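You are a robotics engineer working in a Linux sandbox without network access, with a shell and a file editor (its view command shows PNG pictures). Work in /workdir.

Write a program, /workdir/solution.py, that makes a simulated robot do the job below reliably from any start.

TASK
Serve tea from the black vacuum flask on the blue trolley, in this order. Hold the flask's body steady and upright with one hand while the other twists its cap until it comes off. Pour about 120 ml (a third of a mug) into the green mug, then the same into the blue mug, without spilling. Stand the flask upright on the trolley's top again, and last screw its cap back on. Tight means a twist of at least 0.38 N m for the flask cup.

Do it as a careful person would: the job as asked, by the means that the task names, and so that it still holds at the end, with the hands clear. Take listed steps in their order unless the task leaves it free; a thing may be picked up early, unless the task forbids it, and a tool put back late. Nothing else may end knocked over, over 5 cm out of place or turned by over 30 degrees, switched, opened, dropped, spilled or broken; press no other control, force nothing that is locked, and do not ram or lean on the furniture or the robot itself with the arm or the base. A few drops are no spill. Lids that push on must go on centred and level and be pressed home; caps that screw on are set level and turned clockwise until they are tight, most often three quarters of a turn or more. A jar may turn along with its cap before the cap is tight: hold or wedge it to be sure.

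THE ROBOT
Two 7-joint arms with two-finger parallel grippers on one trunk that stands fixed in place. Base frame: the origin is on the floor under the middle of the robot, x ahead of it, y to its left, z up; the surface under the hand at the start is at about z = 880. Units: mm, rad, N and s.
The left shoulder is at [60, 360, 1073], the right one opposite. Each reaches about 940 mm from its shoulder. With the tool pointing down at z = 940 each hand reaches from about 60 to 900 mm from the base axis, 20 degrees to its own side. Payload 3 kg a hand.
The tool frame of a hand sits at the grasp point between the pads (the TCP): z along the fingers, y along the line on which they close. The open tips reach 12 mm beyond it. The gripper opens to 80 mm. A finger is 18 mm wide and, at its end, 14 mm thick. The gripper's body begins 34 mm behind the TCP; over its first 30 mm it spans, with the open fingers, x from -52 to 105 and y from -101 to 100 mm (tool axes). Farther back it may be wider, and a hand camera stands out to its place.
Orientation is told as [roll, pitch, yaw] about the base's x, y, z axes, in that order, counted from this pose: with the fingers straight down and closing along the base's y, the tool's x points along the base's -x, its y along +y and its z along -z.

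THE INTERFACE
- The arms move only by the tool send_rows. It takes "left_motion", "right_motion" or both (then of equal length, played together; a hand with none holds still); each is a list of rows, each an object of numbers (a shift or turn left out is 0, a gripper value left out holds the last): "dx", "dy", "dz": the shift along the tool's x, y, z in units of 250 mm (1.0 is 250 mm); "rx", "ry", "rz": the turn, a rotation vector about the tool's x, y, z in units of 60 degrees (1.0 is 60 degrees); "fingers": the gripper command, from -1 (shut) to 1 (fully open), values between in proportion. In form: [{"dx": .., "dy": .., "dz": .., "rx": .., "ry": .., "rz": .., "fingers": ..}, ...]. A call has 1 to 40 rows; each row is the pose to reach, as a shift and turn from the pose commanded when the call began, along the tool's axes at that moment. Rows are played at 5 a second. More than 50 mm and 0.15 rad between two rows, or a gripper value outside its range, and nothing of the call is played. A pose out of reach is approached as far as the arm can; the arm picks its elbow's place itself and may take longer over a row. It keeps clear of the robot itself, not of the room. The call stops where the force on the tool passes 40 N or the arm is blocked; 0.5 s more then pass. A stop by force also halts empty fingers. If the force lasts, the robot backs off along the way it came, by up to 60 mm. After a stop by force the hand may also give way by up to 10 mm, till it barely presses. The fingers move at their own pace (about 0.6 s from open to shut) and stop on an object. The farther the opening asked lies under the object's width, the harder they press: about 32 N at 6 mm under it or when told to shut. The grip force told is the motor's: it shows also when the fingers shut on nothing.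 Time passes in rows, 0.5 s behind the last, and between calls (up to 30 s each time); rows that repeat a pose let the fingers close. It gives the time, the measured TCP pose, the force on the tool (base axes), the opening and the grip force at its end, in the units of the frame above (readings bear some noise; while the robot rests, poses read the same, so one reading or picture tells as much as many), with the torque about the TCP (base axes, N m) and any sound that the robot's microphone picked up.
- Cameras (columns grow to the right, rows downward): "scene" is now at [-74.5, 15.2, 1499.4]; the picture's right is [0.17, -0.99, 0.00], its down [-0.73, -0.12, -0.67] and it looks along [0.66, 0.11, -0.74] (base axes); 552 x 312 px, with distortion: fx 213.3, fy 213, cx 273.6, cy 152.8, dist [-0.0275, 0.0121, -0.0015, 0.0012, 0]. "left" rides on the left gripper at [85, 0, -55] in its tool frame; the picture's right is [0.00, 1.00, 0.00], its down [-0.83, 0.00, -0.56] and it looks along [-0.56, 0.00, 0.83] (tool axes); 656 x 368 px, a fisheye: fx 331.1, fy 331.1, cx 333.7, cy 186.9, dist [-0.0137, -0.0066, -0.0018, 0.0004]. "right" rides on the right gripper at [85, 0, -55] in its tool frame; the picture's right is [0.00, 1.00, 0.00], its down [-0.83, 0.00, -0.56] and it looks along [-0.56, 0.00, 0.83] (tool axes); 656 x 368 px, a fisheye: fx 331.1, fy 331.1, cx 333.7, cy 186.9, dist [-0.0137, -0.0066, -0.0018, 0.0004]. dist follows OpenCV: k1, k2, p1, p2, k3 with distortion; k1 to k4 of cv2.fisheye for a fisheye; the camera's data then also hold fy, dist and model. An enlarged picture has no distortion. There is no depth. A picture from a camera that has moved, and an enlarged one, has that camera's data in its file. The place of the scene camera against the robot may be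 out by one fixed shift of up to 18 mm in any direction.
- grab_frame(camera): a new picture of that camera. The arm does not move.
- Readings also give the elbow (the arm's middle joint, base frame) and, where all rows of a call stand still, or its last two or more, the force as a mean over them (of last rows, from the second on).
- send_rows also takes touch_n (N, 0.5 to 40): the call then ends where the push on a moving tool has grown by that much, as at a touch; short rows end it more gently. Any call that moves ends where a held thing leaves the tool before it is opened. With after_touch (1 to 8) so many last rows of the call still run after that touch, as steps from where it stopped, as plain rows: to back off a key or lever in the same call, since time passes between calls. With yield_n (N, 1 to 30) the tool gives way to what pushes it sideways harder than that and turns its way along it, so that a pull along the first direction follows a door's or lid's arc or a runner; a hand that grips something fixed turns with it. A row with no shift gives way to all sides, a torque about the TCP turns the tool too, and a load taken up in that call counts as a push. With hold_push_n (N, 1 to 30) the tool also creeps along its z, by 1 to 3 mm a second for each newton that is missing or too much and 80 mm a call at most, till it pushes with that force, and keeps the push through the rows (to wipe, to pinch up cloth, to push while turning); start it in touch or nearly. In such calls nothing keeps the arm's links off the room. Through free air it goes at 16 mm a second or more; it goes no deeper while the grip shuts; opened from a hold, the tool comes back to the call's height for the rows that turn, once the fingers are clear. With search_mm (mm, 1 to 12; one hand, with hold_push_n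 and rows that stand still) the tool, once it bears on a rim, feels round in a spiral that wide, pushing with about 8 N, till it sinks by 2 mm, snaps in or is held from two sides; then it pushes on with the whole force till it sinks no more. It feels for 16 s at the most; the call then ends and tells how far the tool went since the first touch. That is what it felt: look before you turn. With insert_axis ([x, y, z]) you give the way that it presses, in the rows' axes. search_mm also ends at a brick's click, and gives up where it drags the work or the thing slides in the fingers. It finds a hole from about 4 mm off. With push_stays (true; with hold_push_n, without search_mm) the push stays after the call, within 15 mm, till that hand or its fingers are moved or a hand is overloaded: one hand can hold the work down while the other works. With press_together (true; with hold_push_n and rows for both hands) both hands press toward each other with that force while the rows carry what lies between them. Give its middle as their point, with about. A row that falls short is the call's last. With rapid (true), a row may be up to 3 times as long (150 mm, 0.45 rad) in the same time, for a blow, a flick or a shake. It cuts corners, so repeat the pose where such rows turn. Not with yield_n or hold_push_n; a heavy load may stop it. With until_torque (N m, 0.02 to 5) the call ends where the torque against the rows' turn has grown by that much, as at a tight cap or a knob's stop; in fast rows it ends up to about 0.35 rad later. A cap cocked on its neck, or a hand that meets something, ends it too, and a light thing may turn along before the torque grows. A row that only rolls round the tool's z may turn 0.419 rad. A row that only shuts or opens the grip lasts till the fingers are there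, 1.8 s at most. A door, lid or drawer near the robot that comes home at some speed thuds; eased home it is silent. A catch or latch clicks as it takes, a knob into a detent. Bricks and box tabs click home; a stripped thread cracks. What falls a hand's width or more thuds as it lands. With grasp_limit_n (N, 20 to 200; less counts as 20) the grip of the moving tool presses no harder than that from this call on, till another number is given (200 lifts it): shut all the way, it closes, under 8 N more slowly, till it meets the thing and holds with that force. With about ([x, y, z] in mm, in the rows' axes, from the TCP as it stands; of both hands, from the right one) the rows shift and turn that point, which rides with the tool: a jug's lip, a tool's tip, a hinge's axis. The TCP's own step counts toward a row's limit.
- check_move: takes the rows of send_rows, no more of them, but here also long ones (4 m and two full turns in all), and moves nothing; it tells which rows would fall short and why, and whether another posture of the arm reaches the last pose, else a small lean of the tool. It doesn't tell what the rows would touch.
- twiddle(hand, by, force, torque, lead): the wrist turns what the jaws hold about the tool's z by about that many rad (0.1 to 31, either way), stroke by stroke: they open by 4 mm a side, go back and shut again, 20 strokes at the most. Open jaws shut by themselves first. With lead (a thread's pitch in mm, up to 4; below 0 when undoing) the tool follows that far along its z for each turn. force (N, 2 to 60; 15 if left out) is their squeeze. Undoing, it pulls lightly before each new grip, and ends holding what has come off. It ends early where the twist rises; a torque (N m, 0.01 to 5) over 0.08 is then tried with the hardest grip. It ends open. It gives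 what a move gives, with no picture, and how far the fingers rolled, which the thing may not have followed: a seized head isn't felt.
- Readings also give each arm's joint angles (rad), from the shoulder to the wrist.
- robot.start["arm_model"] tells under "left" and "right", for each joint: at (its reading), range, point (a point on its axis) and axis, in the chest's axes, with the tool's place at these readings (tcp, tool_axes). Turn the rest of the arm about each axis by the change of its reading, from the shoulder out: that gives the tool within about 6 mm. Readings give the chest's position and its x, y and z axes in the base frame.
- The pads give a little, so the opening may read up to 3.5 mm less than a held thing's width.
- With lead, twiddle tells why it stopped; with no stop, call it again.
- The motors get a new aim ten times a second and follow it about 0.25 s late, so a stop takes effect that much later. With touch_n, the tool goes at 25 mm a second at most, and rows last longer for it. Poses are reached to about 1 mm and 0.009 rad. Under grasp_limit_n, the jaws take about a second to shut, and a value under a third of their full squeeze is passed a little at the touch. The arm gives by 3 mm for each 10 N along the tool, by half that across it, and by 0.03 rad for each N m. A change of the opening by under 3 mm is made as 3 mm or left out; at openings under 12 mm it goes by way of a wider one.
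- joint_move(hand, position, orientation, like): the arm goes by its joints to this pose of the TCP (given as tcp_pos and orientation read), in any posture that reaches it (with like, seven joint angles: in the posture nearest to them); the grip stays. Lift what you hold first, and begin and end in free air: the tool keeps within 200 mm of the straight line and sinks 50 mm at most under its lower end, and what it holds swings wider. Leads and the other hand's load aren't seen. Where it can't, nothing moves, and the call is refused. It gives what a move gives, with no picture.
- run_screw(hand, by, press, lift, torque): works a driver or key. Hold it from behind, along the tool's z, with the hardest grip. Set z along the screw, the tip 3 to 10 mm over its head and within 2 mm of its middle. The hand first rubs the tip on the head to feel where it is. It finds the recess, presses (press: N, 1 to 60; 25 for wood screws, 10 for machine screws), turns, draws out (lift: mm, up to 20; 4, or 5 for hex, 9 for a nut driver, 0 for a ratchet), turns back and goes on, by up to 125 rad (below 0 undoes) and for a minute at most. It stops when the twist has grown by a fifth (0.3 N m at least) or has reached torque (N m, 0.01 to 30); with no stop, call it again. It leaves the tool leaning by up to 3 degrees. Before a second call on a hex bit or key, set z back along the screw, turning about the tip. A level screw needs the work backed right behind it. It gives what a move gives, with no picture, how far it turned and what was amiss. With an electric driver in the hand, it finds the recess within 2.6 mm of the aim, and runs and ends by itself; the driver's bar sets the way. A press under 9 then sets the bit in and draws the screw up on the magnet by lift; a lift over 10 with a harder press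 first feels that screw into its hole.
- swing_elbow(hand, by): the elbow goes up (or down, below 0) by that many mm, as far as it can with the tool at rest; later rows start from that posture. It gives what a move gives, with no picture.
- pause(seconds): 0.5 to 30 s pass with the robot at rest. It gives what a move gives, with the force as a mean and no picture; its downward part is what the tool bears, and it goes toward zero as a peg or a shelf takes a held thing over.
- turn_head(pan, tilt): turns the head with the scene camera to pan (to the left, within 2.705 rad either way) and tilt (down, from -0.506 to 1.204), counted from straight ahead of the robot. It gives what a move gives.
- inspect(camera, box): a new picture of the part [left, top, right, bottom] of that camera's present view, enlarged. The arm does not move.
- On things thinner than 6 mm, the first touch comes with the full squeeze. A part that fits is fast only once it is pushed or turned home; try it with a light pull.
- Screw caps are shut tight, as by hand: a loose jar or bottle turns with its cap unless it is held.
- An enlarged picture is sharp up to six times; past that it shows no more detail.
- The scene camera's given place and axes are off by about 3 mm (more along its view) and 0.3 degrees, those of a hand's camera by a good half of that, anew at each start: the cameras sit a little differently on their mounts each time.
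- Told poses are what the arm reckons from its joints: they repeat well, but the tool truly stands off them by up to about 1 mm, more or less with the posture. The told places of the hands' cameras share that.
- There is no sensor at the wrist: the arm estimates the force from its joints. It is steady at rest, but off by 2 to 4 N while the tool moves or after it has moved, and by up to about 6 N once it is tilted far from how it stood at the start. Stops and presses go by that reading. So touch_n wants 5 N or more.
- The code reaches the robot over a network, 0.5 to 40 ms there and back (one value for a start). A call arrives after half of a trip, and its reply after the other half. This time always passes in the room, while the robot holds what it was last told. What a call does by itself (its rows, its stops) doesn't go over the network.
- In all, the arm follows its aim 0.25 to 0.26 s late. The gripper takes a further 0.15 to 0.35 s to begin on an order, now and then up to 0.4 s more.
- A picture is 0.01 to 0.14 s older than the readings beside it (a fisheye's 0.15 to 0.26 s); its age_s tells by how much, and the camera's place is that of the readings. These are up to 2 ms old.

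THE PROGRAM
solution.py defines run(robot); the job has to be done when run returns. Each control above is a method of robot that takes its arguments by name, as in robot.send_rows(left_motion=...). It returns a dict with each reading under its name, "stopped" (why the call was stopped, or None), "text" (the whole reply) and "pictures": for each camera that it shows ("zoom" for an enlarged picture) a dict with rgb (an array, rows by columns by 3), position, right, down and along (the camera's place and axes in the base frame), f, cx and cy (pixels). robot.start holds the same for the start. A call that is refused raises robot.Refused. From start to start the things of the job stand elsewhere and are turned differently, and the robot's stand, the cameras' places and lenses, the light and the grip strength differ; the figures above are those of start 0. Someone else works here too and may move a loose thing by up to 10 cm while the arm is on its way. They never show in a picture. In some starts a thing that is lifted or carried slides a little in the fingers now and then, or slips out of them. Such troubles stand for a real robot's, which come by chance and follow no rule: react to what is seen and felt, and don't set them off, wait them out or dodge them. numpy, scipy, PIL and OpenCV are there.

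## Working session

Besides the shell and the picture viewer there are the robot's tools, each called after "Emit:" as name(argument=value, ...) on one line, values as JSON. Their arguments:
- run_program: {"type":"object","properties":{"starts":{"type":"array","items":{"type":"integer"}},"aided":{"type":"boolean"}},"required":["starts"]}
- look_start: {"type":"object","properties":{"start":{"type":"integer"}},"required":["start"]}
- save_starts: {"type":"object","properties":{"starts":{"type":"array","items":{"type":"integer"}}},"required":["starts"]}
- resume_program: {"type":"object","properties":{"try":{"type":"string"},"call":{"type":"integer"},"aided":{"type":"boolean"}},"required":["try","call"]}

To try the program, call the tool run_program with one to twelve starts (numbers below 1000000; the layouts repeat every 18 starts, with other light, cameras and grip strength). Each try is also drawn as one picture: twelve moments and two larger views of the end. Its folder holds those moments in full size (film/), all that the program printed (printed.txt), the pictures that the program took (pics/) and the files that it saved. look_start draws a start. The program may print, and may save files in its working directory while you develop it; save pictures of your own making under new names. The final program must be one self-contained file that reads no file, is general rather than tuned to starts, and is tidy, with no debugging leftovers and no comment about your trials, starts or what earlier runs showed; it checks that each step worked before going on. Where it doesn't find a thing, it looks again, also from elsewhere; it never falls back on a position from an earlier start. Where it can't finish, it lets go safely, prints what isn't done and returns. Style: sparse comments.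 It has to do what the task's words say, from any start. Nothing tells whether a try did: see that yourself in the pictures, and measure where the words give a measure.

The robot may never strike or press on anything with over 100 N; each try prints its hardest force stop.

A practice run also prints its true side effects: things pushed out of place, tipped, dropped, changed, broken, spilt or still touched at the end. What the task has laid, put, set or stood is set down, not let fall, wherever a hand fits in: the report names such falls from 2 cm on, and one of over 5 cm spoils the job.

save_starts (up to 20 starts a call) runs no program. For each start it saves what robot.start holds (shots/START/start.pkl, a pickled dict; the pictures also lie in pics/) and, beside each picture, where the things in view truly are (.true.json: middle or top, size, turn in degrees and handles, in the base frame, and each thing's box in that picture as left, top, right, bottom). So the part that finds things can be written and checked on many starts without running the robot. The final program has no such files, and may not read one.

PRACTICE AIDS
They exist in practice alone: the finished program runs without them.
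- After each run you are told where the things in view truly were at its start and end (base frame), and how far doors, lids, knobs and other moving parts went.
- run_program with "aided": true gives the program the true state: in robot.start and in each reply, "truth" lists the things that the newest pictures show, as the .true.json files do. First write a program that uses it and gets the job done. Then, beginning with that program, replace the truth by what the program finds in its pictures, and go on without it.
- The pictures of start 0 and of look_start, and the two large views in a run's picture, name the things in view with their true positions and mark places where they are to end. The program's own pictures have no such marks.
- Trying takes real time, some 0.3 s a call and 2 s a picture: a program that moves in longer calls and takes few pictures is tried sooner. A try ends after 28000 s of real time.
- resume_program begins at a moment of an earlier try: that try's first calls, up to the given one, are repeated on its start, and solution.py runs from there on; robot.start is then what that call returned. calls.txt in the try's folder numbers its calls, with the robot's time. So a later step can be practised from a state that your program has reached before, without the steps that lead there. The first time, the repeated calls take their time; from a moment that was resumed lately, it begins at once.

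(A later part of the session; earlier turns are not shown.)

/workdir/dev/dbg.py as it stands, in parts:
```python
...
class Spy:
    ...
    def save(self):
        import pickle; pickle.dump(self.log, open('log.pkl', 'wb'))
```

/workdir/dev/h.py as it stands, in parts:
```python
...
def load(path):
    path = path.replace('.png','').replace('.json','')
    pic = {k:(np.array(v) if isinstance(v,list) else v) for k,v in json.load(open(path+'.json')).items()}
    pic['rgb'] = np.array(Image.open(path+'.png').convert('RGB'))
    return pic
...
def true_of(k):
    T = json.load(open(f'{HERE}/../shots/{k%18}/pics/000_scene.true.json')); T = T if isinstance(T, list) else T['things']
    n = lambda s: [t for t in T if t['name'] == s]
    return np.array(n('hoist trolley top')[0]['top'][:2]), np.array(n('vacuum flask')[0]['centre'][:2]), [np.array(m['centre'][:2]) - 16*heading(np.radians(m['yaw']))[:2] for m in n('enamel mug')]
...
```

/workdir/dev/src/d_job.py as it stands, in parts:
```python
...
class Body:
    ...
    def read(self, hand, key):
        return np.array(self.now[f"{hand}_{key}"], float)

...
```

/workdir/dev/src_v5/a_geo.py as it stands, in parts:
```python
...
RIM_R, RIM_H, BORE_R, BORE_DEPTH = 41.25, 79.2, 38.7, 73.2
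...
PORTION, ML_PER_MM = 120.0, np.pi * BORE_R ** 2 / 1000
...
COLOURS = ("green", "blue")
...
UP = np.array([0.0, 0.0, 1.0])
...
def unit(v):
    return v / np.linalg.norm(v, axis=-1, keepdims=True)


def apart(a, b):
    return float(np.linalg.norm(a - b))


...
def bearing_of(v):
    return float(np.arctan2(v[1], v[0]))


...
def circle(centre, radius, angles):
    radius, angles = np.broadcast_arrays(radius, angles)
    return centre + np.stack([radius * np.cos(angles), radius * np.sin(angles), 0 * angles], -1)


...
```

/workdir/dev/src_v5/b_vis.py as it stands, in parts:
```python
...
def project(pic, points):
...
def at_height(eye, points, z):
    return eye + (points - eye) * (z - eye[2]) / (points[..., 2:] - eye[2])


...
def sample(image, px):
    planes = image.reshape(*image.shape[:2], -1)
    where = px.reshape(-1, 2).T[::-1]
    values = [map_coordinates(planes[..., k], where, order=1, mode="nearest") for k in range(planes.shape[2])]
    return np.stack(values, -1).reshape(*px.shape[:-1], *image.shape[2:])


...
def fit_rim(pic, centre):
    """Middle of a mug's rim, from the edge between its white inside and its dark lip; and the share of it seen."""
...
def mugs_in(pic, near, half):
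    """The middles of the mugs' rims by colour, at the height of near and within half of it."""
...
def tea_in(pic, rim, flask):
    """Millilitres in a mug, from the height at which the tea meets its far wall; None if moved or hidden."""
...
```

```bash
cd /workdir && for s in 100 101 102 103 104 105 106 107 108 109 110 111; do echo "== $s: $(cat runs/030_start$s/printed.txt | tr '\n' '|')"; done; sed -n 1,30p runs/030_start100/calls.txt | cut -c1-220; cat dev/h.py; cat dev/sheet.py; ls dev
```

```text
== 100: The green mug: 127 ml|The blue mug: 119 ml|Cap: turned 349 degrees, up to 0.59 N m|Tea is served.|
== 101: The green mug: 127 ml|The blue mug: 120 ml|Cap: turned 354 degrees, up to 0.61 N m|Tea is served.|
== 102: The green mug: 120 ml|The blue mug: 120 ml|Cap: turned 341 degrees, up to 0.60 N m|Tea is served.|
== 103: The green mug: 119 ml|The blue mug: 116 ml|Cap: turned 344 degrees, up to 0.74 N m|Tea is served.|
== 104: The green mug: 122 ml|The blue mug: 122 ml|Cap: turned 345 degrees, up to 0.61 N m|Tea is served.|
== 105: The green mug: 127 ml|The blue mug: 120 ml|Cap: turned 350 degrees, up to 0.64 N m|Tea is served.|
== 106: The green mug: 127 ml|The blue mug: 123 ml|Cap: turned 344 degrees, up to 0.67 N m|Tea is served.|
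== 107: The green mug: 126 ml|The blue mug: 117 ml|Cap: turned 350 degrees, up to 0.61 N m|Tea is served.|
== 108: The green mug: 122 ml|The blue mug: 123 ml|Cap: turned 351 degrees, up to 0.58 N m|Tea is served.|
== 109: The green mug: 122 ml|The blue mug: 122 ml|Cap: turned 352 degrees, up to 0.59 N m|Tea is served.|
== 110: The green mug: 127 ml|The blue mug: 121 ml|Cap: turned 352 degrees, up to 0.66 N m|Tea is served.|
== 111: The green mug: 126 ml|The blue mug: 127 ml|Cap: turned 344 degrees, up to 0.61 N m|Tea is served.|
1 1.4 s turn_head
2 2.4 s pause
3 2.4 s grab_frame
4 3.6 s send_rows
5 6.9 s send_rows
6 7.9 s pause
7 7.9 s grab_frame
8 8.2 s inspect
9 8.3 s inspect
10 9.3 s pause
11 9.3 s grab_frame
12 10.4 s pause
13 10.4 s grab_frame
14 10.4 s inspect
15 14.1 s joint_move
16 15.6 s send_rows
17 16.6 s pause
18 16.6 s grab_frame
19 18.4 s send_rows
20 19.4 s pause
21 19.4 s grab_frame
22 21.0 s send_rows
23 22.1 s pause
24 22.1 s grab_frame
25 22.9 s send_rows
26 25.8 s send_rows
27 26.8 s pause
28 26.8 s grab_frame
29 27.8 s send_rows
30 28.5 s send_rows
import pickle, time, glob, json, os, sys
from PIL import Image, ImageDraw
HERE = os.path.dirname(os.path.abspath(__file__))
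for f in sorted(glob.glob(HERE + '/src/[a-c]_*.py')): exec(open(f).read())
np.set_printoptions(precision=2, suppress=True, linewidth=220)
def from_rpy(rpy): return Rotation.from_euler("xyz", rpy).as_matrix() @ np.diag([-1., 1, -1])
def load(path):
    path = path.replace('.png','').replace('.json','')
    pic = {k:(np.array(v) if isinstance(v,list) else v) for k,v in json.load(open(path+'.json')).items()}
    pic['rgb'] = np.array(Image.open(path+'.png').convert('RGB'))
    return pic
def tool_of(r, h): return np.array(r[h + '_tcp_pos']), from_rpy(r[h + '_orientation'])
def log_of(run): return pickle.load(open(run + '/log.pkl', 'rb'))
def true_of(k):
    T = json.load(open(f'{HERE}/../shots/{k%18}/pics/000_scene.true.json')); T = T if isinstance(T, list) else T['things']
    n = lambda s: [t for t in T if t['name'] == s]
    return np.array(n('hoist trolley top')[0]['top'][:2]), np.array(n('vacuum flask')[0]['centre'][:2]), [np.array(m['centre'][:2]) - 16*heading(np.radians(m['yaw']))[:2] for m in n('enamel mug')]
_sh = {}
def shift_of(run, h):
    if (run, h) not in _sh:
        r = log_of(run)[0]; tool = tool_of(r, h); pic = load(f'{run}/pics/000_{h}'); pic['position'] = placed(CAMERA, tool)
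        _sh[run, h] = mount_shift(pic, tool, r[h + '_opening'])
    return _sh[run, h]
def hand_pic(run, f, h, L=None):
    """calibrated picture, with the reply whose pose fits it best"""
    L = L or log_of(run); pic = load(f)
    def e(r):
        t = tool_of(r, h); return np.linalg.norm((pic['position'] - t[0]) @ t[1] - CAMERA) + 100*np.linalg.norm(pic['along'] @ t[1] - [-0.5615, 0, 0.8275]) + 100*np.linalg.norm(pic['right'] @ t[1] - [0, 1, 0])
    r = min(L, key=e); tool = tool_of(r, h); pic['position'] = placed(CAMERA + shift_of(run, h), tool)
    return pic, r, tool
import sys, glob
from PIL import Image, ImageDraw
out, cols, w = sys.argv[1], int(sys.argv[2]), int(sys.argv[3])
fs = sys.argv[4:]
ims = [Image.open(f).convert('RGB') for f in fs]
ims = [i.resize((w, int(i.height*w/i.width)), Image.LANCZOS) for i in ims]
h = max(i.height for i in ims)
W = Image.new('RGB', (w*cols, h*((len(ims)+cols-1)//cols)))
for k,(i,f) in enumerate(zip(ims,fs)):
    ImageDraw.Draw(i).text((3,3), '/'.join(f.split('/')[-3:]).replace('pics/','').replace('.png',''), fill=(255,255,0))
    W.paste(i, ((k%cols)*w, (k//cols)*h))
W.save(out)
build.sh
capdata.pkl
capf.py
dbg.py
e1.py
e10.py
e11.py
e12.py
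e13.py
e2.py
e3.py
e4.py
e5.py
e6.py
e7.py
e8.py
e9.py
ed.py
h.py
kin.py
lg.py
mk.sh
mot.py
o.png
p1.py
p2.py
p3.py
p4.py
p5.py
plan.py
r1.py
r2.py
r3.py
r4.py
rel.py
see.py
see2.py
sheet.py
src
src_v1
src_v2
src_v3
src_v4
src_v5
sum.py
t1.py
t10.py
t11.py
t12.py
t13.py
t14.py
t15.py
t16.py
t17.py
t18.py
t19.py
t2.py
t20.py
t21.py
t22.py
t23.py
t24.py
t25.py
t26.py
t27.py
t28.py
t29.py
t3.py
t30.py
t31.py
t32.py
t33.py
t34.py
t35.py
t36.py
t37.py
t38.py
t39.py
t4.py
t40.py
t41.py
t42.py
t43.py
t5.py
t50.py
t51.py
t52.py
t53.py
t54.py
t55.py
t56.py
t6.py
t60.py
t61.py
t62.py
t63.py
t64.py
t65.py
t66.py
t67.py
t68.py
t7.py
t8.py
t9.py
util.py
```

```bash
cd /workdir && ls runs/030_start100/pics | grep png | tr '\n' ' '; echo; tail -70 runs/030_start100/calls.txt | cut -c1-200
```

```text
000_left.png 000_right.png 000_scene.png 003_scene.png 008_left.png 009_zoom.png 010_zoom.png 012_left.png 014_scene.png 015_zoom.png 020_left.png 023_right.png 027_right.png 032_right.png 037_left.png 038_right.png 039_right.png 042_right.png 044_right.png 046_right.png 049_left.png 050_right.png 057_right.png 085_left.png 097_left.png 098_zoom.png 102_left.png 103_zoom.png 104_right.png 105_right.png 107_right.png 109_right.png 112_right.png 114_right.png 116_right.png 118_right.png 121_left.png 122_zoom.png 123_right.png 126_right.png 128_right.png 130_right.png 132_right.png 134_right.png 137_right.png 141_left.png 142_zoom.png 143_zoom.png 144_right.png 147_zoom.png 148_right.png 150_zoom.png 151_right.png 153_zoom.png 154_right.png 156_zoom.png 157_right.png 159_zoom.png 160_right.png 163_zoom.png 164_right.png 166_zoom.png 167_right.png 169_zoom.png 170_right.png 172_zoom.png 173_right.png 175_zoom.png 176_right.png 178_zoom.png 179_right.png 181_zoom.png 182_right.png 184_zoom.png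 185_right.png 188_zoom.png 189_right.png 191_zoom.png 192_right.png 194_zoom.png 195_right.png 197_zoom.png 198_right.png 200_zoom.png 201_right.png 203_zoom.png 205_zoom.png 207_zoom.png 209_zoom.png 212_zoom.png 214_zoom.png 216_zoom.png 218_zoom.png 220_zoom.png 222_zoom.png 224_zoom.png 227_right.png 228_zoom.png 232_right.png 234_right.png 236_right.png 238_right.png 240_right.png 242_right.png 245_right.png 248_left.png 249_zoom.png 250_right.png 251_right.png 253_right.png 255_right.png 258_left.png 259_zoom.png 260_right.png 263_right.png 265_right.png 267_right.png 269_right.png 271_right.png 273_right.png 278_left.png 279_zoom.png 280_zoom.png 281_right.png 283_zoom.png 284_right.png 286_zoom.png 287_right.png 289_zoom.png 290_right.png 292_zoom.png 293_right.png 295_zoom.png 296_right.png 298_zoom.png 299_right.png 301_zoom.png 302_right.png 304_zoom.png 305_right.png 307_zoom.png 308_right.png 311_zoom.png 312_right.png 314_zoom.png 315_right.png 317_zoom.png 318_right.png 320_zoom.png 321_right.png 323_zoom.png 324_right.png 326_zoom.png 327_right.png 329_zoom.png 330_right.png 332_zoom.png 333_right.png 335_zoom.png 337_zoom.png 339_zoom.png 341_zoom.png 344_zoom.png 346_zoom.png 348_zoom.png 350_zoom.png 352_zoom.png 354_zoom.png 357_right.png 358_zoom.png 362_right.png 364_right.png 366_right.png 368_right.png 370_right.png 372_right.png 374_right.png 377_left.png 378_zoom.png 379_right.png 380_right.png 382_right.png 385_right.png 388_left.png 389_zoom.png 390_right.png 396_right.png 402_left.png 403_zoom.png 407_left.png 408_zoom.png 466_right.png 
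360 225.9 s send_rows
361 227.9 s send_rows
362 228.8 s send_rows
363 229.9 s send_rows
364 230.9 s pause
365 230.9 s grab_frame
366 232.4 s send_rows
367 234.0 s send_rows
368 235.5 s send_rows
369 236.5 s pause
370 236.5 s grab_frame
371 236.6 s inspect
372 239.6 s send_rows
373 241.3 s send_rows
374 242.3 s pause
375 242.3 s grab_frame
376 242.3 s inspect
377 244.3 s send_rows
378 247.4 s send_rows
379 249.2 s send_rows
380 254.9 s send_rows
381 255.6 s send_rows
382 257.3 s send_rows
383 258.1 s send_rows
384 263.1 s send_rows
385 264.4 s send_rows
386 265.1 s send_rows
387 266.4 s send_rows
388 277.9 s send_rows
389 279.6 s send_rows
390 282.4 s send_rows
391 283.1 s send_rows
392 284.7 s send_rows
393 287.5 s send_rows
394 288.4 s send_rows
395 289.4 s send_rows
396 290.3 s send_rows
397 291.2 s send_rows
398 292.1 s send_rows
399 293.0 s send_rows
400 293.9 s send_rows
401 294.9 s send_rows
402 295.9 s send_rows
403 296.8 s send_rows
404 297.7 s send_rows
405 298.6 s send_rows
406 299.5 s send_rows
407 300.4 s send_rows
408 301.4 s send_rows
409 302.7 s send_rows
410 304.0 s send_rows
411 304.7 s send_rows
412 306.5 s send_rows
413 308.6 s send_rows
414 309.5 s send_rows
415 310.4 s send_rows
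416 311.3 s send_rows
417 312.2 s send_rows
418 313.1 s send_rows
419 314.1 s send_rows
420 315.0 s send_rows
421 316.1 s send_rows
422 317.4 s send_rows
423 319.1 s send_rows
424 321.5 s send_rows
425 322.6 s send_rows
426 325.3 s send_rows
427 326.3 s pause
428 326.3 s grab_frame
429 328.2 s send_rows
```

```bash
cd /workdir && cat > dev/t70.py <<'EOF'
from h import *
import re
out = []
for s in range(100, 112):
    d = f'/workdir/runs/030_start{s}/pics'
    fs = sorted(f for f in os.listdir(d) if f.endswith('.png'))
    # the pours are the two longest stretches without a plain left picture that hold many zooms
    groups, cur = [], []
    for f in fs:
        if f.endswith('_left.png'):
            groups.append(cur); cur = []
        elif f.endswith('_zoom.png'): cur.append(f)
    groups.append(cur)
    pours = [g for g in groups if len(g) > 8]
    print(s, [len(g) for g in pours], [g[-1] for g in pours])
    out += [f'{d}/{g[-1]}' for g in pours]
open('/tmp/last.txt', 'w').write(' '.join(out))
EOF
cd dev && python3 t70.py && python3 sheet.py /tmp/lastpour.png 6 320 $(cat /tmp/last.txt)
```

```text
100 [32, 30] ['228_zoom.png', '358_zoom.png']
101 [33, 28] ['202_zoom.png', '342_zoom.png']
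102 [30, 27] ['203_zoom.png', '357_zoom.png']
103 [29, 27] ['211_zoom.png', '358_zoom.png']
104 [28, 29] ['195_zoom.png', '336_zoom.png']
105 [29, 28] ['192_zoom.png', '327_zoom.png']
106 [29, 29] ['236_zoom.png', '385_zoom.png']
107 [30, 29] ['209_zoom.png', '362_zoom.png']
108 [30, 26] ['232_zoom.png', '374_zoom.png']
109 [30, 27] ['202_zoom.png', '333_zoom.png']
110 [33, 29] ['237_zoom.png', '376_zoom.png']
111 [31, 29] ['223_zoom.png', '374_zoom.png']
```

View /tmp/lastpour.png

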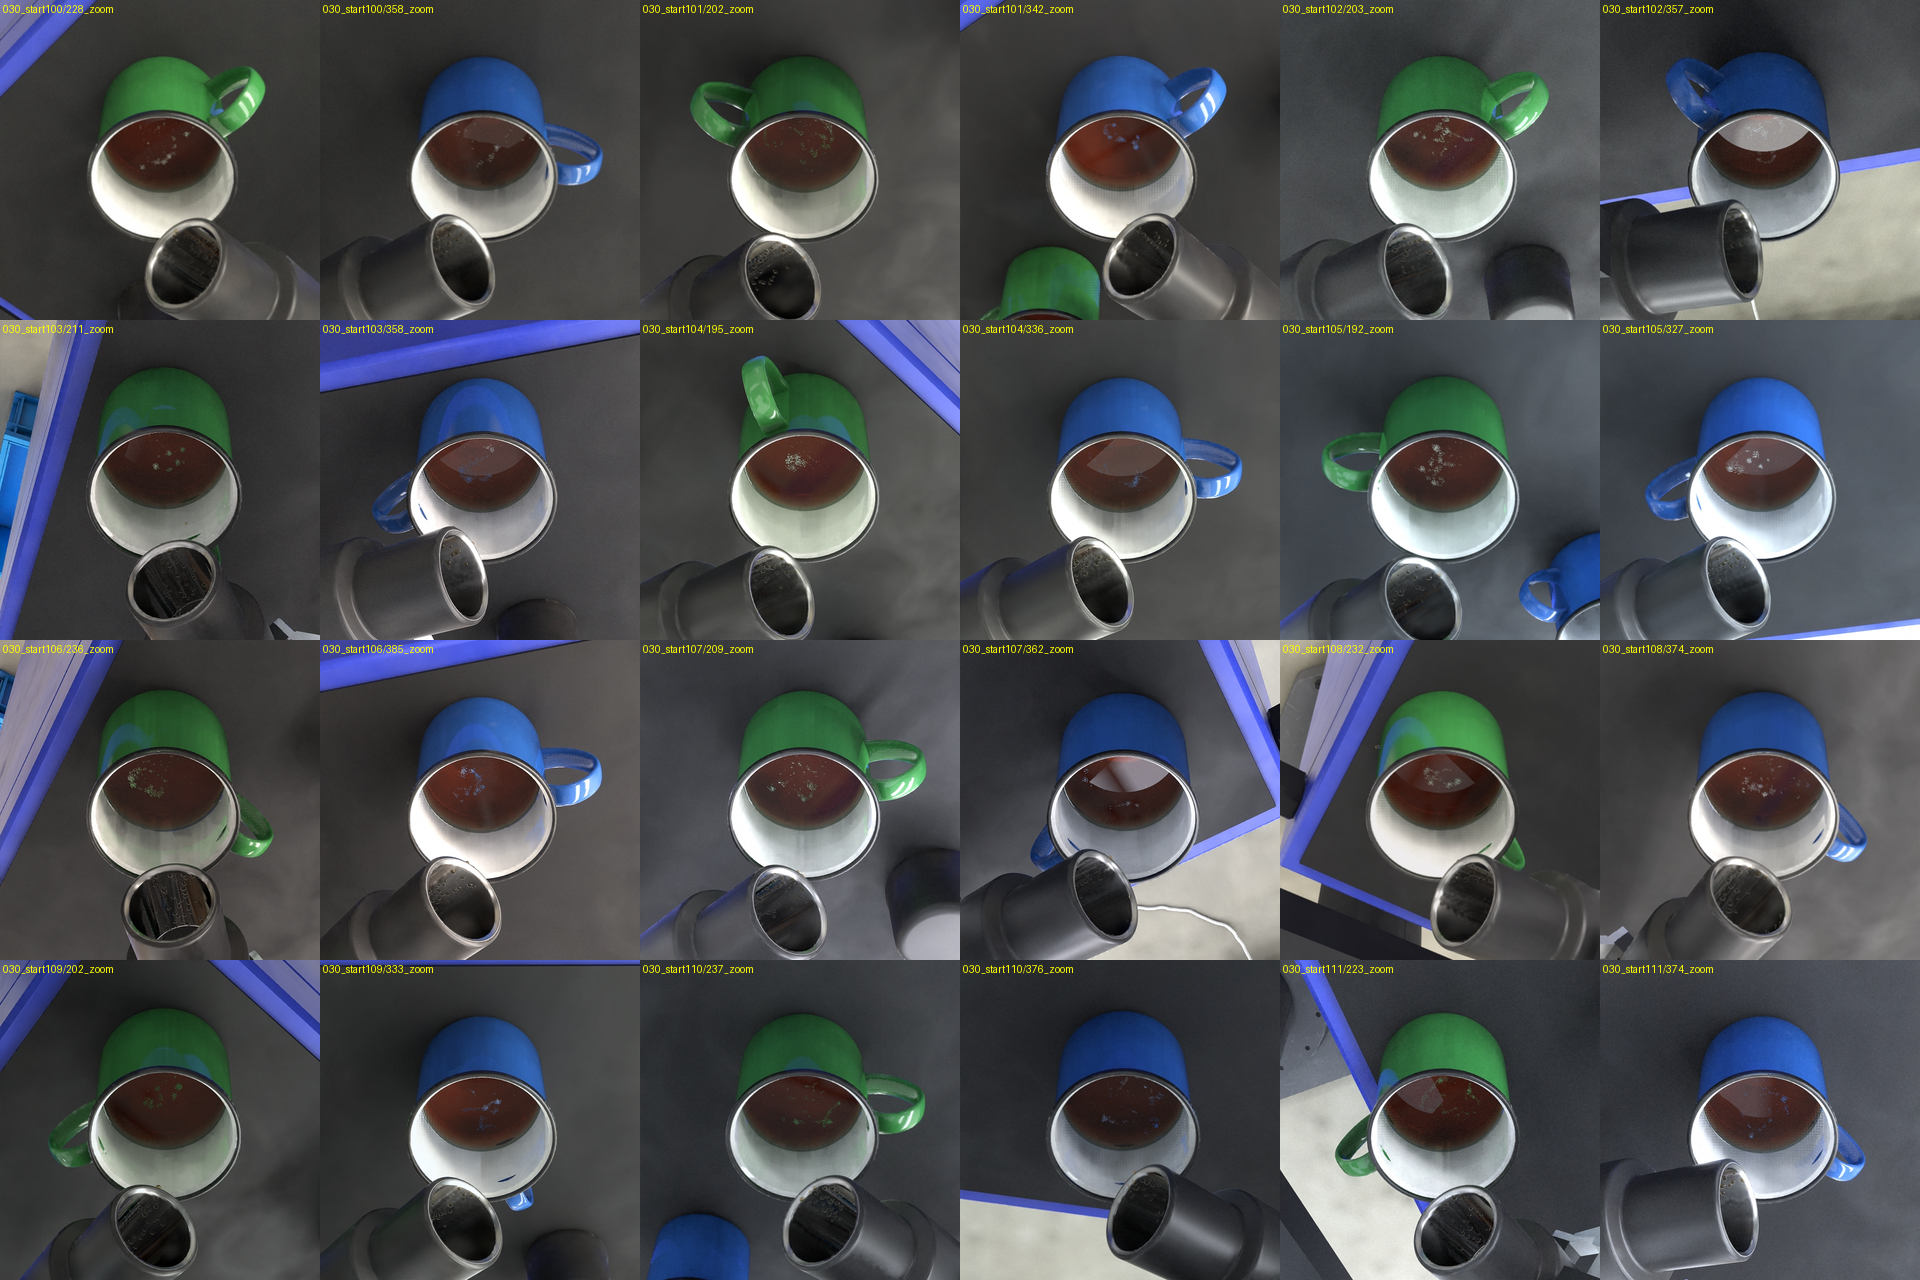

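```bash
cd /workdir/dev && cat > t71.py <<'EOF'
from h import *
# Tea re-measured in the lookout pictures taken after both pours (another viewpoint and distance than the pour's own).
far = (np.array([0., 0, -5000]), np.eye(3))
run = sys.argv[1]
for s in map(int, sys.argv[2:]):
    d = f'/workdir/runs/{run}_start{s}/pics'
    fs = sorted(f for f in os.listdir(d) if f.endswith('.png'))
    groups, cur = [], []
    for f in fs:
        if f.endswith('_left.png'): groups.append(cur); cur = []
        elif f.endswith('_zoom.png'): cur.append(f)
    groups.append(cur)
    last = [g for g in groups if len(g) > 8][-1][-1]
    centre = true_of(s)[0]
    res = {c: [] for c in COLOURS}
    for f in fs:
        if f > last and f.endswith('_left.png'):
            pic = load(f'{d}/{f}')
            for c, rim in mugs_in(pic, np.r_[centre, 852 + RIM_H], 310).items():
                rim, share = fit_rim(pic, rim)
                v = tea_in(pic, rim, far)
                if v is not None and share > 0.7: res[c].append(round(v))
    print(s, res, open(f'{d}/../printed.txt').read().split('\n')[:2])
EOF
python3 t71.py 030 100 101 102 103 104 105 106 107 108 109 110 111
python3 - <<'EOF'
from PIL import Image
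ims=[Image.open(f'/workdir/runs/030_start108/pics/{n}_zoom.png').convert('RGB') for n in ('232',)]
import glob
fs=sorted(glob.glob('/workdir/runs/030_start108/pics/*_zoom.png'))
i=fs.index('/workdir/runs/030_start108/pics/232_zoom.png')
sel=[fs[i-29],fs[i-10],fs[i-4],fs[i]]
print(sel, ims[0].size)
W=Image.new('RGB',(1600,500))
for k,f in enumerate(sel):
    im=Image.open(f).convert('RGB'); w,h=im.size
    W.paste(im.crop((int(.2*w),int(.18*h),int(.45*w),int(.49*h))).resize((400,500),Image.LANCZOS),(400*k,0))
W.save('/tmp/speck.png')
EOF
```

```text
100 {'green': [], 'blue': []} ['The green mug: 127 ml', 'The blue mug: 119 ml']
101 {'green': [], 'blue': [301]} ['The green mug: 127 ml', 'The blue mug: 120 ml']
102 {'green': [], 'blue': []} ['The green mug: 120 ml', 'The blue mug: 120 ml']
103 {'green': [], 'blue': []} ['The green mug: 119 ml', 'The blue mug: 116 ml']
104 {'green': [86, 88, 83], 'blue': []} ['The green mug: 122 ml', 'The blue mug: 122 ml']
105 {'green': [0], 'blue': []} ['The green mug: 127 ml', 'The blue mug: 120 ml']
106 {'green': [0], 'blue': []} ['The green mug: 127 ml', 'The blue mug: 123 ml']
107 {'green': [0], 'blue': [106, 107, 108]} ['The green mug: 126 ml', 'The blue mug: 117 ml']
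108 {'green': [], 'blue': []} ['The green mug: 122 ml', 'The blue mug: 123 ml']
109 {'green': [], 'blue': []} ['The green mug: 122 ml', 'The blue mug: 122 ml']
110 {'green': [], 'blue': []} ['The green mug: 127 ml', 'The blue mug: 121 ml']
111 {'green': [0], 'blue': []} ['The green mug: 126 ml', 'The blue mug: 127 ml']
['/workdir/runs/030_start108/pics/150_zoom.png', '/workdir/runs/030_start108/pics/207_zoom.png', '/workdir/runs/030_start108/pics/220_zoom.png', '/workdir/runs/030_start108/pics/232_zoom.png'] (656, 656)
```

View /tmp/speck.png

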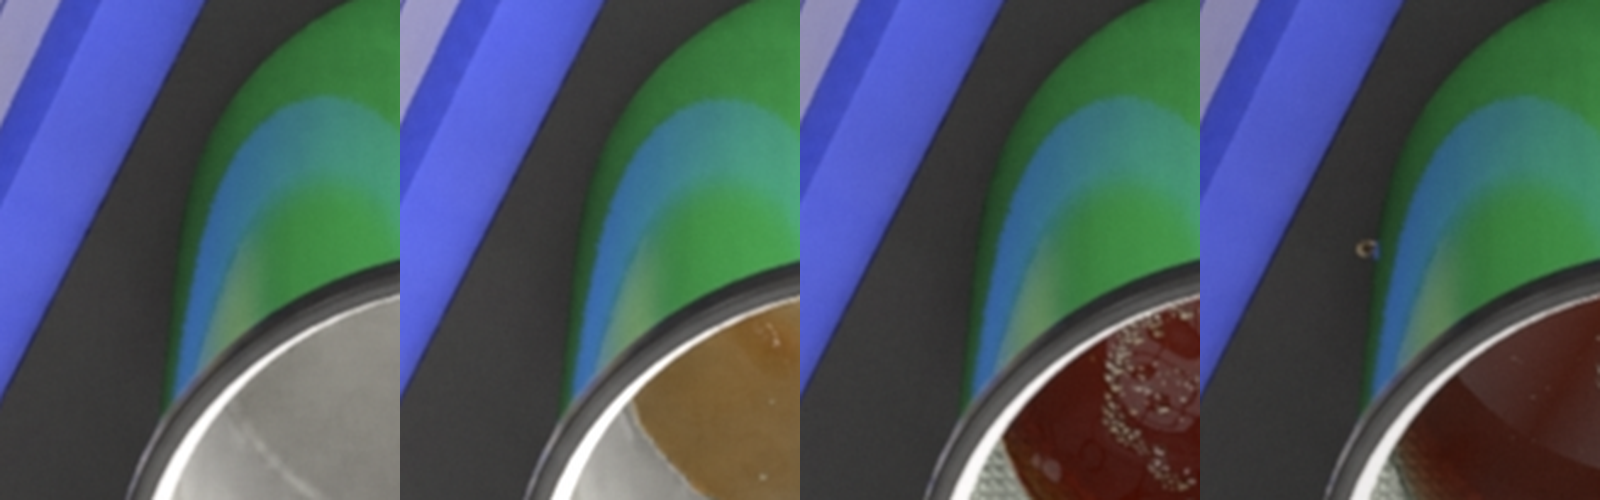

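Emit:
run_program(starts=[112,113,114,115,116,117])

```text
start 112: the program ran to its end; ended at 313 s after 406 calls; force stops 0; side effects: none; picture: runs/031_start112/film.png
truly, at the start (base frame, mm): vacuum flask middle [350.0, -212.0, 1002.0], turned 28.0 degrees; enamel mug middle [371.0, 120.0, 923.0], turned 85.0 degrees; enamel mug middle [679.0, -34.0, 923.0], turned 152.0 degrees; hoist trolley top top [550.0, -20.0, 883.0], turned 90.0 degrees; flask cup middle [350.0, -212.0, 1102.0], turned 28.0 degrees
truly, at the end (base frame, mm): vacuum flask middle [350.0, -172.0, 1002.0], turned -2.0 degrees; enamel mug middle [371.0, 120.0, 923.0], turned 85.0 degrees; enamel mug middle [679.0, -34.0, 923.0], turned 151.0 degrees; hoist trolley top top [550.0, -20.0, 883.0], turned 90.0 degrees; flask cup middle [350.0, -172.0, 1102.0], turned 148.0 degrees
truly, parts that move: hoist trolley top drawer slides from 0 (shut) to 396 (open) mm: 0 at the start, 0 to 0 on the way, 0 at the end
The green mug: 124 ml
The blue mug: 120 ml
Cap: turned 350 degrees, up to 0.60 N m
Tea is served.

start 113: the program ran to its end; ended at 305 s after 405 calls; force stops 0; side effects: none; picture: runs/031_start113/film.png
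truly, at the start (base frame, mm): vacuum flask middle [396.0, -183.0, 1002.0], turned 63.0 degrees; enamel mug middle [510.0, 123.0, 923.0], turned 42.0 degrees; enamel mug middle [746.0, -16.0, 923.0], turned 139.0 degrees; hoist trolley top top [650.0, -20.0, 883.0], turned 90.0 degrees; flask cup middle [396.0, -183.0, 1102.0], turned 63.0 degrees
truly, at the end (base frame, mm): vacuum flask middle [438.0, -183.0, 1002.0], turned 47.0 degrees; enamel mug middle [510.0, 123.0, 923.0], turned 42.0 degrees; enamel mug middle [746.0, -16.0, 923.0], turned 139.0 degrees; hoist trolley top top [650.0, -20.0, 883.0], turned 90.0 degrees; flask cup middle [438.0, -183.0, 1102.0], turned -179.0 degrees
The green mug: 123 ml
The blue mug: 114 ml
Cap: turned 341 degrees, up to 0.62 N m
Tea is served.

start 114: the program ran to its end; ended at 389 s after 419 calls; force stops 0; side effects: none; picture: runs/031_start114/film.png
truly, at the start (base frame, mm): vacuum flask middle [451.0, -213.0, 1002.0], turned -78.0 degrees; enamel mug middle [503.0, -80.0, 923.0], turned -81.0 degrees; enamel mug middle [655.0, -189.0, 923.0], turned -123.0 degrees; hoist trolley top top [600.0, -20.0, 883.0], turned 90.0 degrees; flask cup middle [451.0, -213.0, 1102.0], turned -78.0 degrees
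truly, at the end (base frame, mm): vacuum flask middle [411.0, -174.0, 1002.0], turned -91.0 degrees; enamel mug middle [503.0, -80.0, 923.0], turned -81.0 degrees; enamel mug middle [655.0, -189.0, 923.0], turned -123.0 degrees; hoist trolley top top [600.0, -20.0, 883.0], turned 90.0 degrees; flask cup middle [411.0, -174.0, 1102.0], turned 23.0 degrees
The green mug: 120 ml
The blue mug: 116 ml
Cap: turned 344 degrees, up to 0.61 N m
Tea is served.

start 115: the program ran to its end; ended at 377 s after 475 calls; force stops 0; side effects: none; picture: runs/031_start115/film.png
truly, at the start (base frame, mm): vacuum flask middle [623.0, -39.0, 1002.0], turned -144.0 degrees; enamel mug middle [476.0, 17.0, 923.0], turned -94.0 degrees; enamel mug middle [723.0, 133.0, 923.0], turned -40.0 degrees; hoist trolley top top [600.0, -20.0, 883.0], turned 90.0 degrees; flask cup middle [623.0, -39.0, 1102.0], turned -144.0 degrees
truly, at the end (base frame, mm): vacuum flask middle [389.0, -169.0, 1002.0], turned -142.0 degrees; enamel mug middle [476.0, 17.0, 923.0], turned -94.0 degrees; enamel mug middle [723.0, 133.0, 923.0], turned -40.0 degrees; hoist trolley top top [600.0, -20.0, 883.0], turned 90.0 degrees; flask cup middle [389.0, -169.0, 1102.0], turned -26.0 degrees
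The green mug: 127 ml
The blue mug: 122 ml
Cap: turned 347 degrees, up to 0.58 N m
Tea is served.

start 116: the program ran to its end; ended at 305 s after 379 calls; force stops 0; side effects: none; picture: runs/031_start116/film.png
truly, at the start (base frame, mm): vacuum flask middle [435.0, -159.0, 1002.0], turned 123.0 degrees; enamel mug middle [520.0, -25.0, 923.0], turned -91.0 degrees; enamel mug middle [411.0, 124.0, 923.0], turned -94.0 degrees; hoist trolley top top [600.0, -20.0, 883.0], turned 90.0 degrees; flask cup middle [435.0, -159.0, 1102.0], turned 123.0 degrees
truly, at the end (base frame, mm): vacuum flask middle [436.0, -159.0, 1002.0], turned 115.0 degrees; enamel mug middle [520.0, -25.0, 923.0], turned -91.0 degrees; enamel mug middle [411.0, 124.0, 923.0], turned -94.0 degrees; hoist trolley top top [600.0, -20.0, 883.0], turned 90.0 degrees; flask cup middle [436.0, -159.0, 1102.0], turned -108.0 degrees
The green mug: 121 ml
The blue mug: 120 ml
Cap: turned 349 degrees, up to 0.58 N m
Tea is served.

start 117: the program ran to its end; ended at 315 s after 412 calls; force stops 0; side effects: none; picture: runs/031_start117/film.png
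truly, at the start (base frame, mm): vacuum flask middle [432.0, -56.0, 1002.0], turned 25.0 degrees; enamel mug middle [687.0, 109.0, 923.0], turned -39.0 degrees; enamel mug middle [722.0, -116.0, 923.0], turned -139.0 degrees; hoist trolley top top [650.0, -20.0, 883.0], turned 90.0 degrees; flask cup middle [432.0, -56.0, 1102.0], turned 25.0 degrees
truly, at the end (base frame, mm): vacuum flask middle [434.0, -55.0, 1002.0], turned 14.0 degrees; enamel mug middle [687.0, 109.0, 923.0], turned -39.0 degrees; enamel mug middle [722.0, -116.0, 923.0], turned -139.0 degrees; hoist trolley top top [650.0, -20.0, 883.0], turned 90.0 degrees; flask cup middle [434.0, -55.0, 1102.0], turned 134.0 degrees
The green mug: 119 ml
The blue mug: 130 ml
Cap: turned 361 degrees, up to 0.66 N m
Tea is served.
```

```bash
cd /workdir/dev && sed -i 's/852 + RIM_H/883 + RIM_H/' t71.py && python3 t71.py 030 100 101 102 103 104 105 106 107 108 109 110 111 && python3 t71.py 031 112 113 114 115 116 117
cat > t72.py <<'EOF'
from h import *
out = []
for s in range(112, 118):
    d = f'/workdir/runs/031_start{s}/pics'
    groups, cur = [], []
    for f in sorted(f for f in os.listdir(d) if f.endswith('.png')):
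        if f.endswith('_left.png'): groups.append(cur); cur = []
        elif f.endswith('_zoom.png'): cur.append(f)
    groups.append(cur)
    out += [f'{d}/{g[-1]}' for g in groups if len(g) > 8]
print(' '.join(out))
EOF
python3 sheet.py /tmp/lastpour2.png 6 320 $(python3 t72.py); ls ../runs/031_start112/film
```

```text
100 {'green': [81, 87, 84], 'blue': [95, 100, 99]} ['The green mug: 127 ml', 'The blue mug: 119 ml']
101 {'green': [108, 108], 'blue': [93, 95, 102, 301]} ['The green mug: 127 ml', 'The blue mug: 120 ml']
102 {'green': [97, 106, 84], 'blue': [102, 109, 100]} ['The green mug: 120 ml', 'The blue mug: 120 ml']
103 {'green': [109, 95, 101], 'blue': [108, 106, 102]} ['The green mug: 119 ml', 'The blue mug: 116 ml']
104 {'green': [88, 88, 84], 'blue': [113, 114, 104]} ['The green mug: 122 ml', 'The blue mug: 122 ml']
105 {'green': [101, 103, 115, 0], 'blue': [97, 103, 104]} ['The green mug: 127 ml', 'The blue mug: 120 ml']
106 {'green': [110, 114, 123, 0], 'blue': [117, 121, 117]} ['The green mug: 127 ml', 'The blue mug: 123 ml']
107 {'green': [110, 104, 102, 0], 'blue': [106, 106, 107]} ['The green mug: 126 ml', 'The blue mug: 117 ml']
108 {'green': [81, 88, 80], 'blue': [97, 106, 100]} ['The green mug: 122 ml', 'The blue mug: 123 ml']
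109 {'green': [107, 100, 103], 'blue': [88, 83, 101]} ['The green mug: 122 ml', 'The blue mug: 122 ml']
110 {'green': [106, 107, 109], 'blue': []} ['The green mug: 127 ml', 'The blue mug: 121 ml']
111 {'green': [112, 119, 123, 0], 'blue': [121, 103, 113]} ['The green mug: 126 ml', 'The blue mug: 127 ml']
112 {'green': [101, 103, 99], 'blue': []} ['The green mug: 124 ml', 'The blue mug: 120 ml']
113 {'green': [96, 88, 94], 'blue': [100, 97, 88, 300]} ['The green mug: 123 ml', 'The blue mug: 114 ml']
114 {'green': [106], 'blue': [296]} ['The green mug: 120 ml', 'The blue mug: 116 ml']
115 {'green': [114, 121, 117, 0], 'blue': [106, 115, 107]} ['The green mug: 127 ml', 'The blue mug: 122 ml']
116 {'green': [107, 97, 107], 'blue': [83, 75, 75]} ['The green mug: 121 ml', 'The blue mug: 120 ml']
117 {'green': [96, 94, 88], 'blue': []} ['The green mug: 119 ml', 'The blue mug: 130 ml']
00_0s.png
01_10s.png
02_34s.png
03_52s.png
04_79s.png
05_95s.png
06_121s.png
07_143s.png
08_179s.png
09_210s.png
10_268s.png
11_313s.png
```

View /tmp/lastpour2.png

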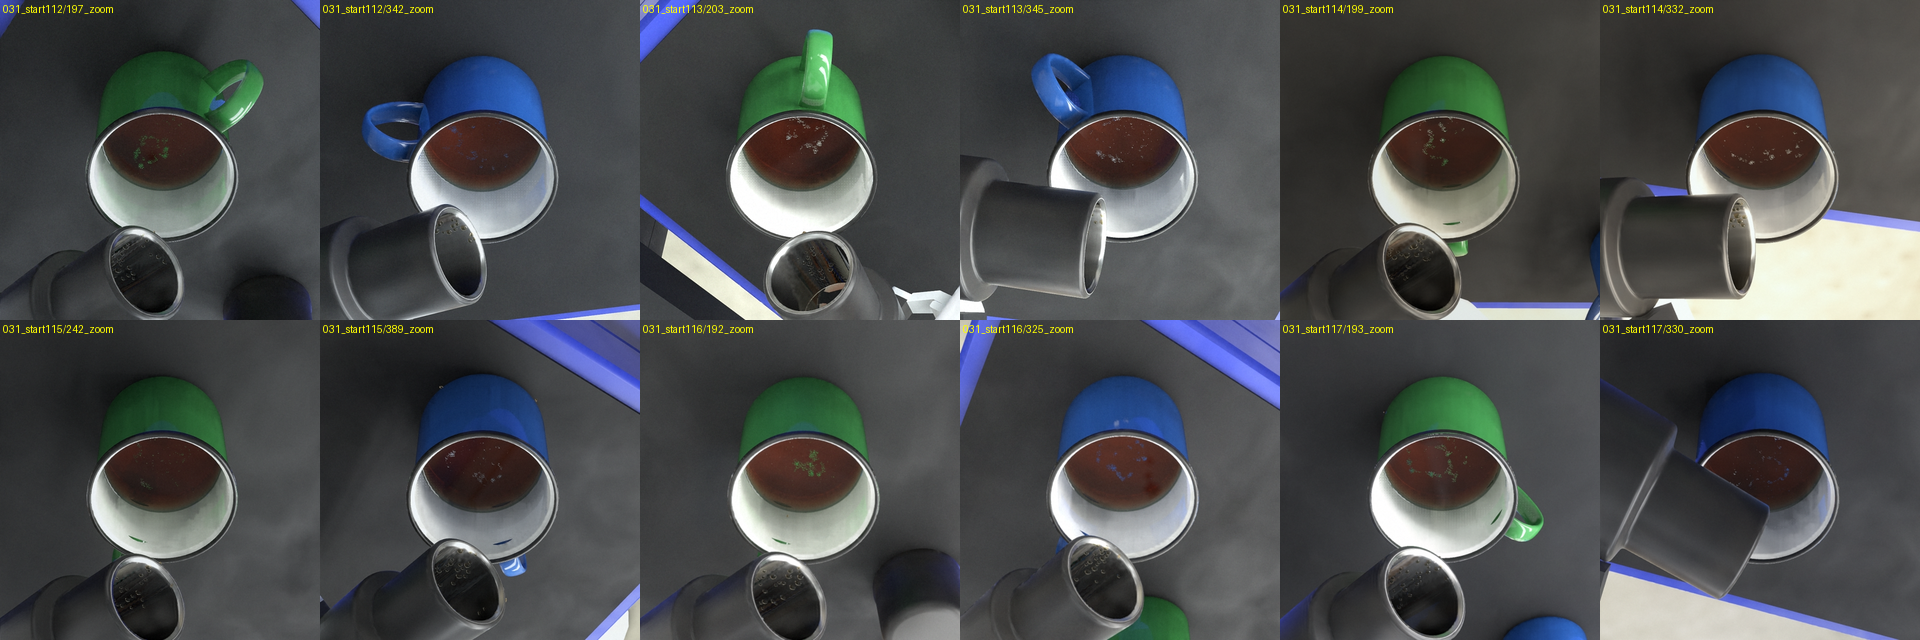

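```bash
cd /workdir/dev && cat > t73.py <<'EOF'
from h import *
from multiprocessing import Pool
far = (np.array([0., 0, -5000]), np.eye(3))
def halfway(pic, rim):
    """Level from where plain (not log) brightness is half way between tea and wall: not shifted by blur."""
    eye = pic['position']; angles = bearing_of(rim - eye) + np.linspace(-0.6, 0.6, 41)
    depths = np.arange(75, 15, -0.1)
    wall = circle(rim, BORE_R, angles) - depths[:, None, None] * UP
    b = np.median(sample(pic['rgb'].astype(np.float32)[..., 2], project(pic, wall)), axis=1)
    k = gaussian_filter1d(b, 12, order=1).argmax()
    w = int(10 * 2.5 * apart(rim, eye) / pic['f'] / 0.5)
    lo, hi = b[max(0, k - w - 10)], b[min(len(b) - 1, k + w + 10)]
    j = max(0, k - w - 10) + np.argmax(b[max(0, k - w - 10):] > (lo + hi) / 2)
    return (BORE_DEPTH - depths[j]) * ML_PER_MM
def shrunk(pic, k):
    p = dict(pic); h, w = pic['rgb'].shape[:2]
    p['rgb'] = cv2.GaussianBlur(cv2.resize(pic['rgb'], (w // k, h // k), interpolation=cv2.INTER_AREA), (0, 0), 0.6)
    sx, sy = (w // k) / w, (h // k) / h
    p['fy'] = pic.get('fy', pic['f']) * sy; p['f'] = pic['f'] * sx; p['cx'] = (pic['cx'] + .5) * sx - .5; p['cy'] = (pic['cy'] + .5) * sy - .5
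    return p
def one(a):
    run, s = a
    d = f'/workdir/runs/{run}_start{s}/pics'
    fs = sorted(f for f in os.listdir(d) if f.endswith('.png'))
    groups, cur = [], []
    for f in fs:
        if f.endswith('_left.png'): groups.append(cur); cur = []
        elif f.endswith('_zoom.png'): cur.append(f)
    groups.append(cur)
    pours = [g for g in groups if len(g) > 8]
    centre = true_of(s)[0]; rows = []
    look = [f for f in fs if f > pours[-1][-1] and f.endswith('_left.png')]
    for c, g, line in zip(COLOURS, pours, open(f'{d}/../printed.txt').read().split('\n')):
        z0, z = load(f'{d}/{g[0]}'), load(f'{d}/{g[-1]}')
        mid = z0['position'] + z0['along'] * 300 + z0['right'] * 300 * (z0['rgb'].shape[1] / 2 - z0['cx']) / z0['f'] + z0['down'] * 300 * (z0['rgb'].shape[0] / 2 - z0['cy']) / z0['f']
        rim = at_height(z0['position'], mid, 883 + 77); rim[2] = 883 + RIM_H
        for _ in range(2): rim, share = fit_rim(z0, rim)
        near_log, near_lin = tea_in(z, rim, far), halfway(z, rim)
        small = shrunk(z, 6); small_log = tea_in(small, rim, far)
        logs, lins, odd = [], [], []
        for f in look:
            pic = load(f'{d}/{f}')
            r = mugs_in(pic, np.r_[centre, 883 + RIM_H], 310).get(c)
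            if r is None: continue
            r2, sh = fit_rim(pic, r); v = tea_in(pic, r2, far)
            if v is None or sh < 0.7: continue
            slope = np.degrees(np.arcsin(unit(pic['position'] - r)[2]))
            if 30 < v < 250: logs.append(v); lins.append(halfway(pic, r2))
            else: odd.append((f, round(v), round(slope)))
        rows.append((s, c, float(line.split()[-2]), near_log, near_lin, small_log, np.mean(logs) if logs else np.nan, np.mean(lins) if lins else np.nan, odd))
    return rows
jobs = [('030', s) for s in range(100, 112)] + [('031', s) for s in range(112, 118)]
rows = sum(Pool(6).map(one, jobs), [])
print('start mug printed | close log, close halfway, close shrunk log | far log, far halfway')
for r in rows: print(r[0], r[1].ljust(5), *[('%5.0f' % v if v is not None else ' None') for v in r[2:8]], r[8])
A = np.array([[np.nan if v is None else v for v in r[2:8]] for r in rows], float)
print('median', np.nanmedian(A, 0), 'min', np.nanmin(A, 0), 'max', np.nanmax(A, 0))
EOF
python3 t73.py
```

```text
start mug printed | close log, close halfway, close shrunk log | far log, far halfway
100 green   127   129   129   120    84   115 []
100 blue    119   119   119   104    98   114 []
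101 green   127   124   125   115   109   125 []
101 blue    120   121   121   104    97   111 [('410_left.png', 301, 30)]
102 green   120   120   120   103    96   115 []
102 blue    120   120   121   112   104   120 []
103 green   119   119   120    96   102   119 []
103 blue    116   116   118   103   105   120 []
104 green   122   121   122   107    87   116 []
104 blue    122   123   123   115   110   121 []
105 green   127   124   127   101   106   121 [('380_left.png', 0, 31)]
105 blue    120   119   120    99   102   117 []
106 green   127   127   127   112   116   128 [('445_left.png', 0, 29)]
106 blue    123   124   125   113   119   128 []
107 green   126   126   127   113   106   123 [('438_left.png', 0, 29)]
107 blue    117   117   118   103   106   117 []
108 green   122   122   124   103    83   116 []
108 blue    123   126   127   116   101   122 []
109 green   122   122   123   122   103   118 []
109 blue    122   121   121   106    91   117 []
110 green   127   127   128   120   107   120 []
110 blue    121   124   126   120   nan   nan []
111 green   126   124   126   108   118   128 [('431_left.png', 0, 28)]
111 blue    127   128   129   119   112   128 []
112 green   124   123   125   109   101   121 []
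112 blue    120   120   120   106   nan   nan []
113 green   123   123   124   101    93   118 []
113 blue    114   115   115    97    95   114 [('404_left.png', 300, 29)]
114 green   120   121   122   113   102   120 []
114 blue    116   116   117   107   nan   nan [('385_left.png', 296, 29)]
115 green   127   128   128   115   117   125 [('459_left.png', 0, 29)]
115 blue    122   127   128   112   109   125 []
116 green   121   120   121   115   104   119 []
116 blue    120   120   120    99    78   116 []
117 green   119   117   119   104    93   119 []
117 blue    130    67   200    55   nan   nan []
median [122.   121.51 122.8  107.39 102.69 119.35] min [114.    66.81 114.81  55.05  77.79 111.2 ] max [130.   129.16 199.97 122.1  118.57 128.29]
```

```bash
cd /workdir/dev && cat > t74.py <<'EOF'
from h import *
d = '/workdir/runs/031_start117/pics'
fs = sorted(f for f in os.listdir(d) if f.endswith('.png'))
groups, cur = [], []
for f in fs:
    if f.endswith('_left.png'): groups.append(cur); cur = []
    elif f.endswith('_zoom.png'): cur.append(f)
groups.append(cur)
g = [g for g in groups if len(g) > 8][1]
z0 = load(f'{d}/{g[0]}')
mid = z0['position'] + z0['along'] * 300 + z0['right'] * 300 * (z0['rgb'].shape[1] / 2 - z0['cx']) / z0['f'] + z0['down'] * 300 * (z0['rgb'].shape[0] / 2 - z0['cy']) / z0['f']
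rim = at_height(z0['position'], mid, 883 + 77); rim[2] = 883 + RIM_H
for _ in range(2): rim, share = fit_rim(z0, rim)
print(rim, share)
W = Image.new('RGB', (1968, 656))
for k, f in enumerate((g[0], g[-3], g[-1])):
    z = load(f'{d}/{f}'); im = Image.fromarray(np.clip(z['rgb'] * 1.6, 0, 255).astype(np.uint8)); dr = ImageDraw.Draw(im)
    if k == 2:
        for ml, col in ((90, 'cyan'), (120, 'lime'), (150, 'magenta')):
            a = bearing_of(rim - z['position']) + np.linspace(-1.2, 1.2, 25)
            for p in project(z, circle(rim - (BORE_DEPTH - ml / ML_PER_MM) * UP, BORE_R, a)): dr.ellipse([p[0] - 1, p[1] - 1, p[0] + 1, p[1] + 1], fill=col)
    W.paste(im, (656 * k, 0))
W.save('/tmp/m117.png')
EOF
python3 t74.py
python3 sheet.py /tmp/ends2.png 3 640 ../runs/031_start11[2-7]/film/11_*.png
```

```text
[ 731.51 -107.    963.51] 0.8
```

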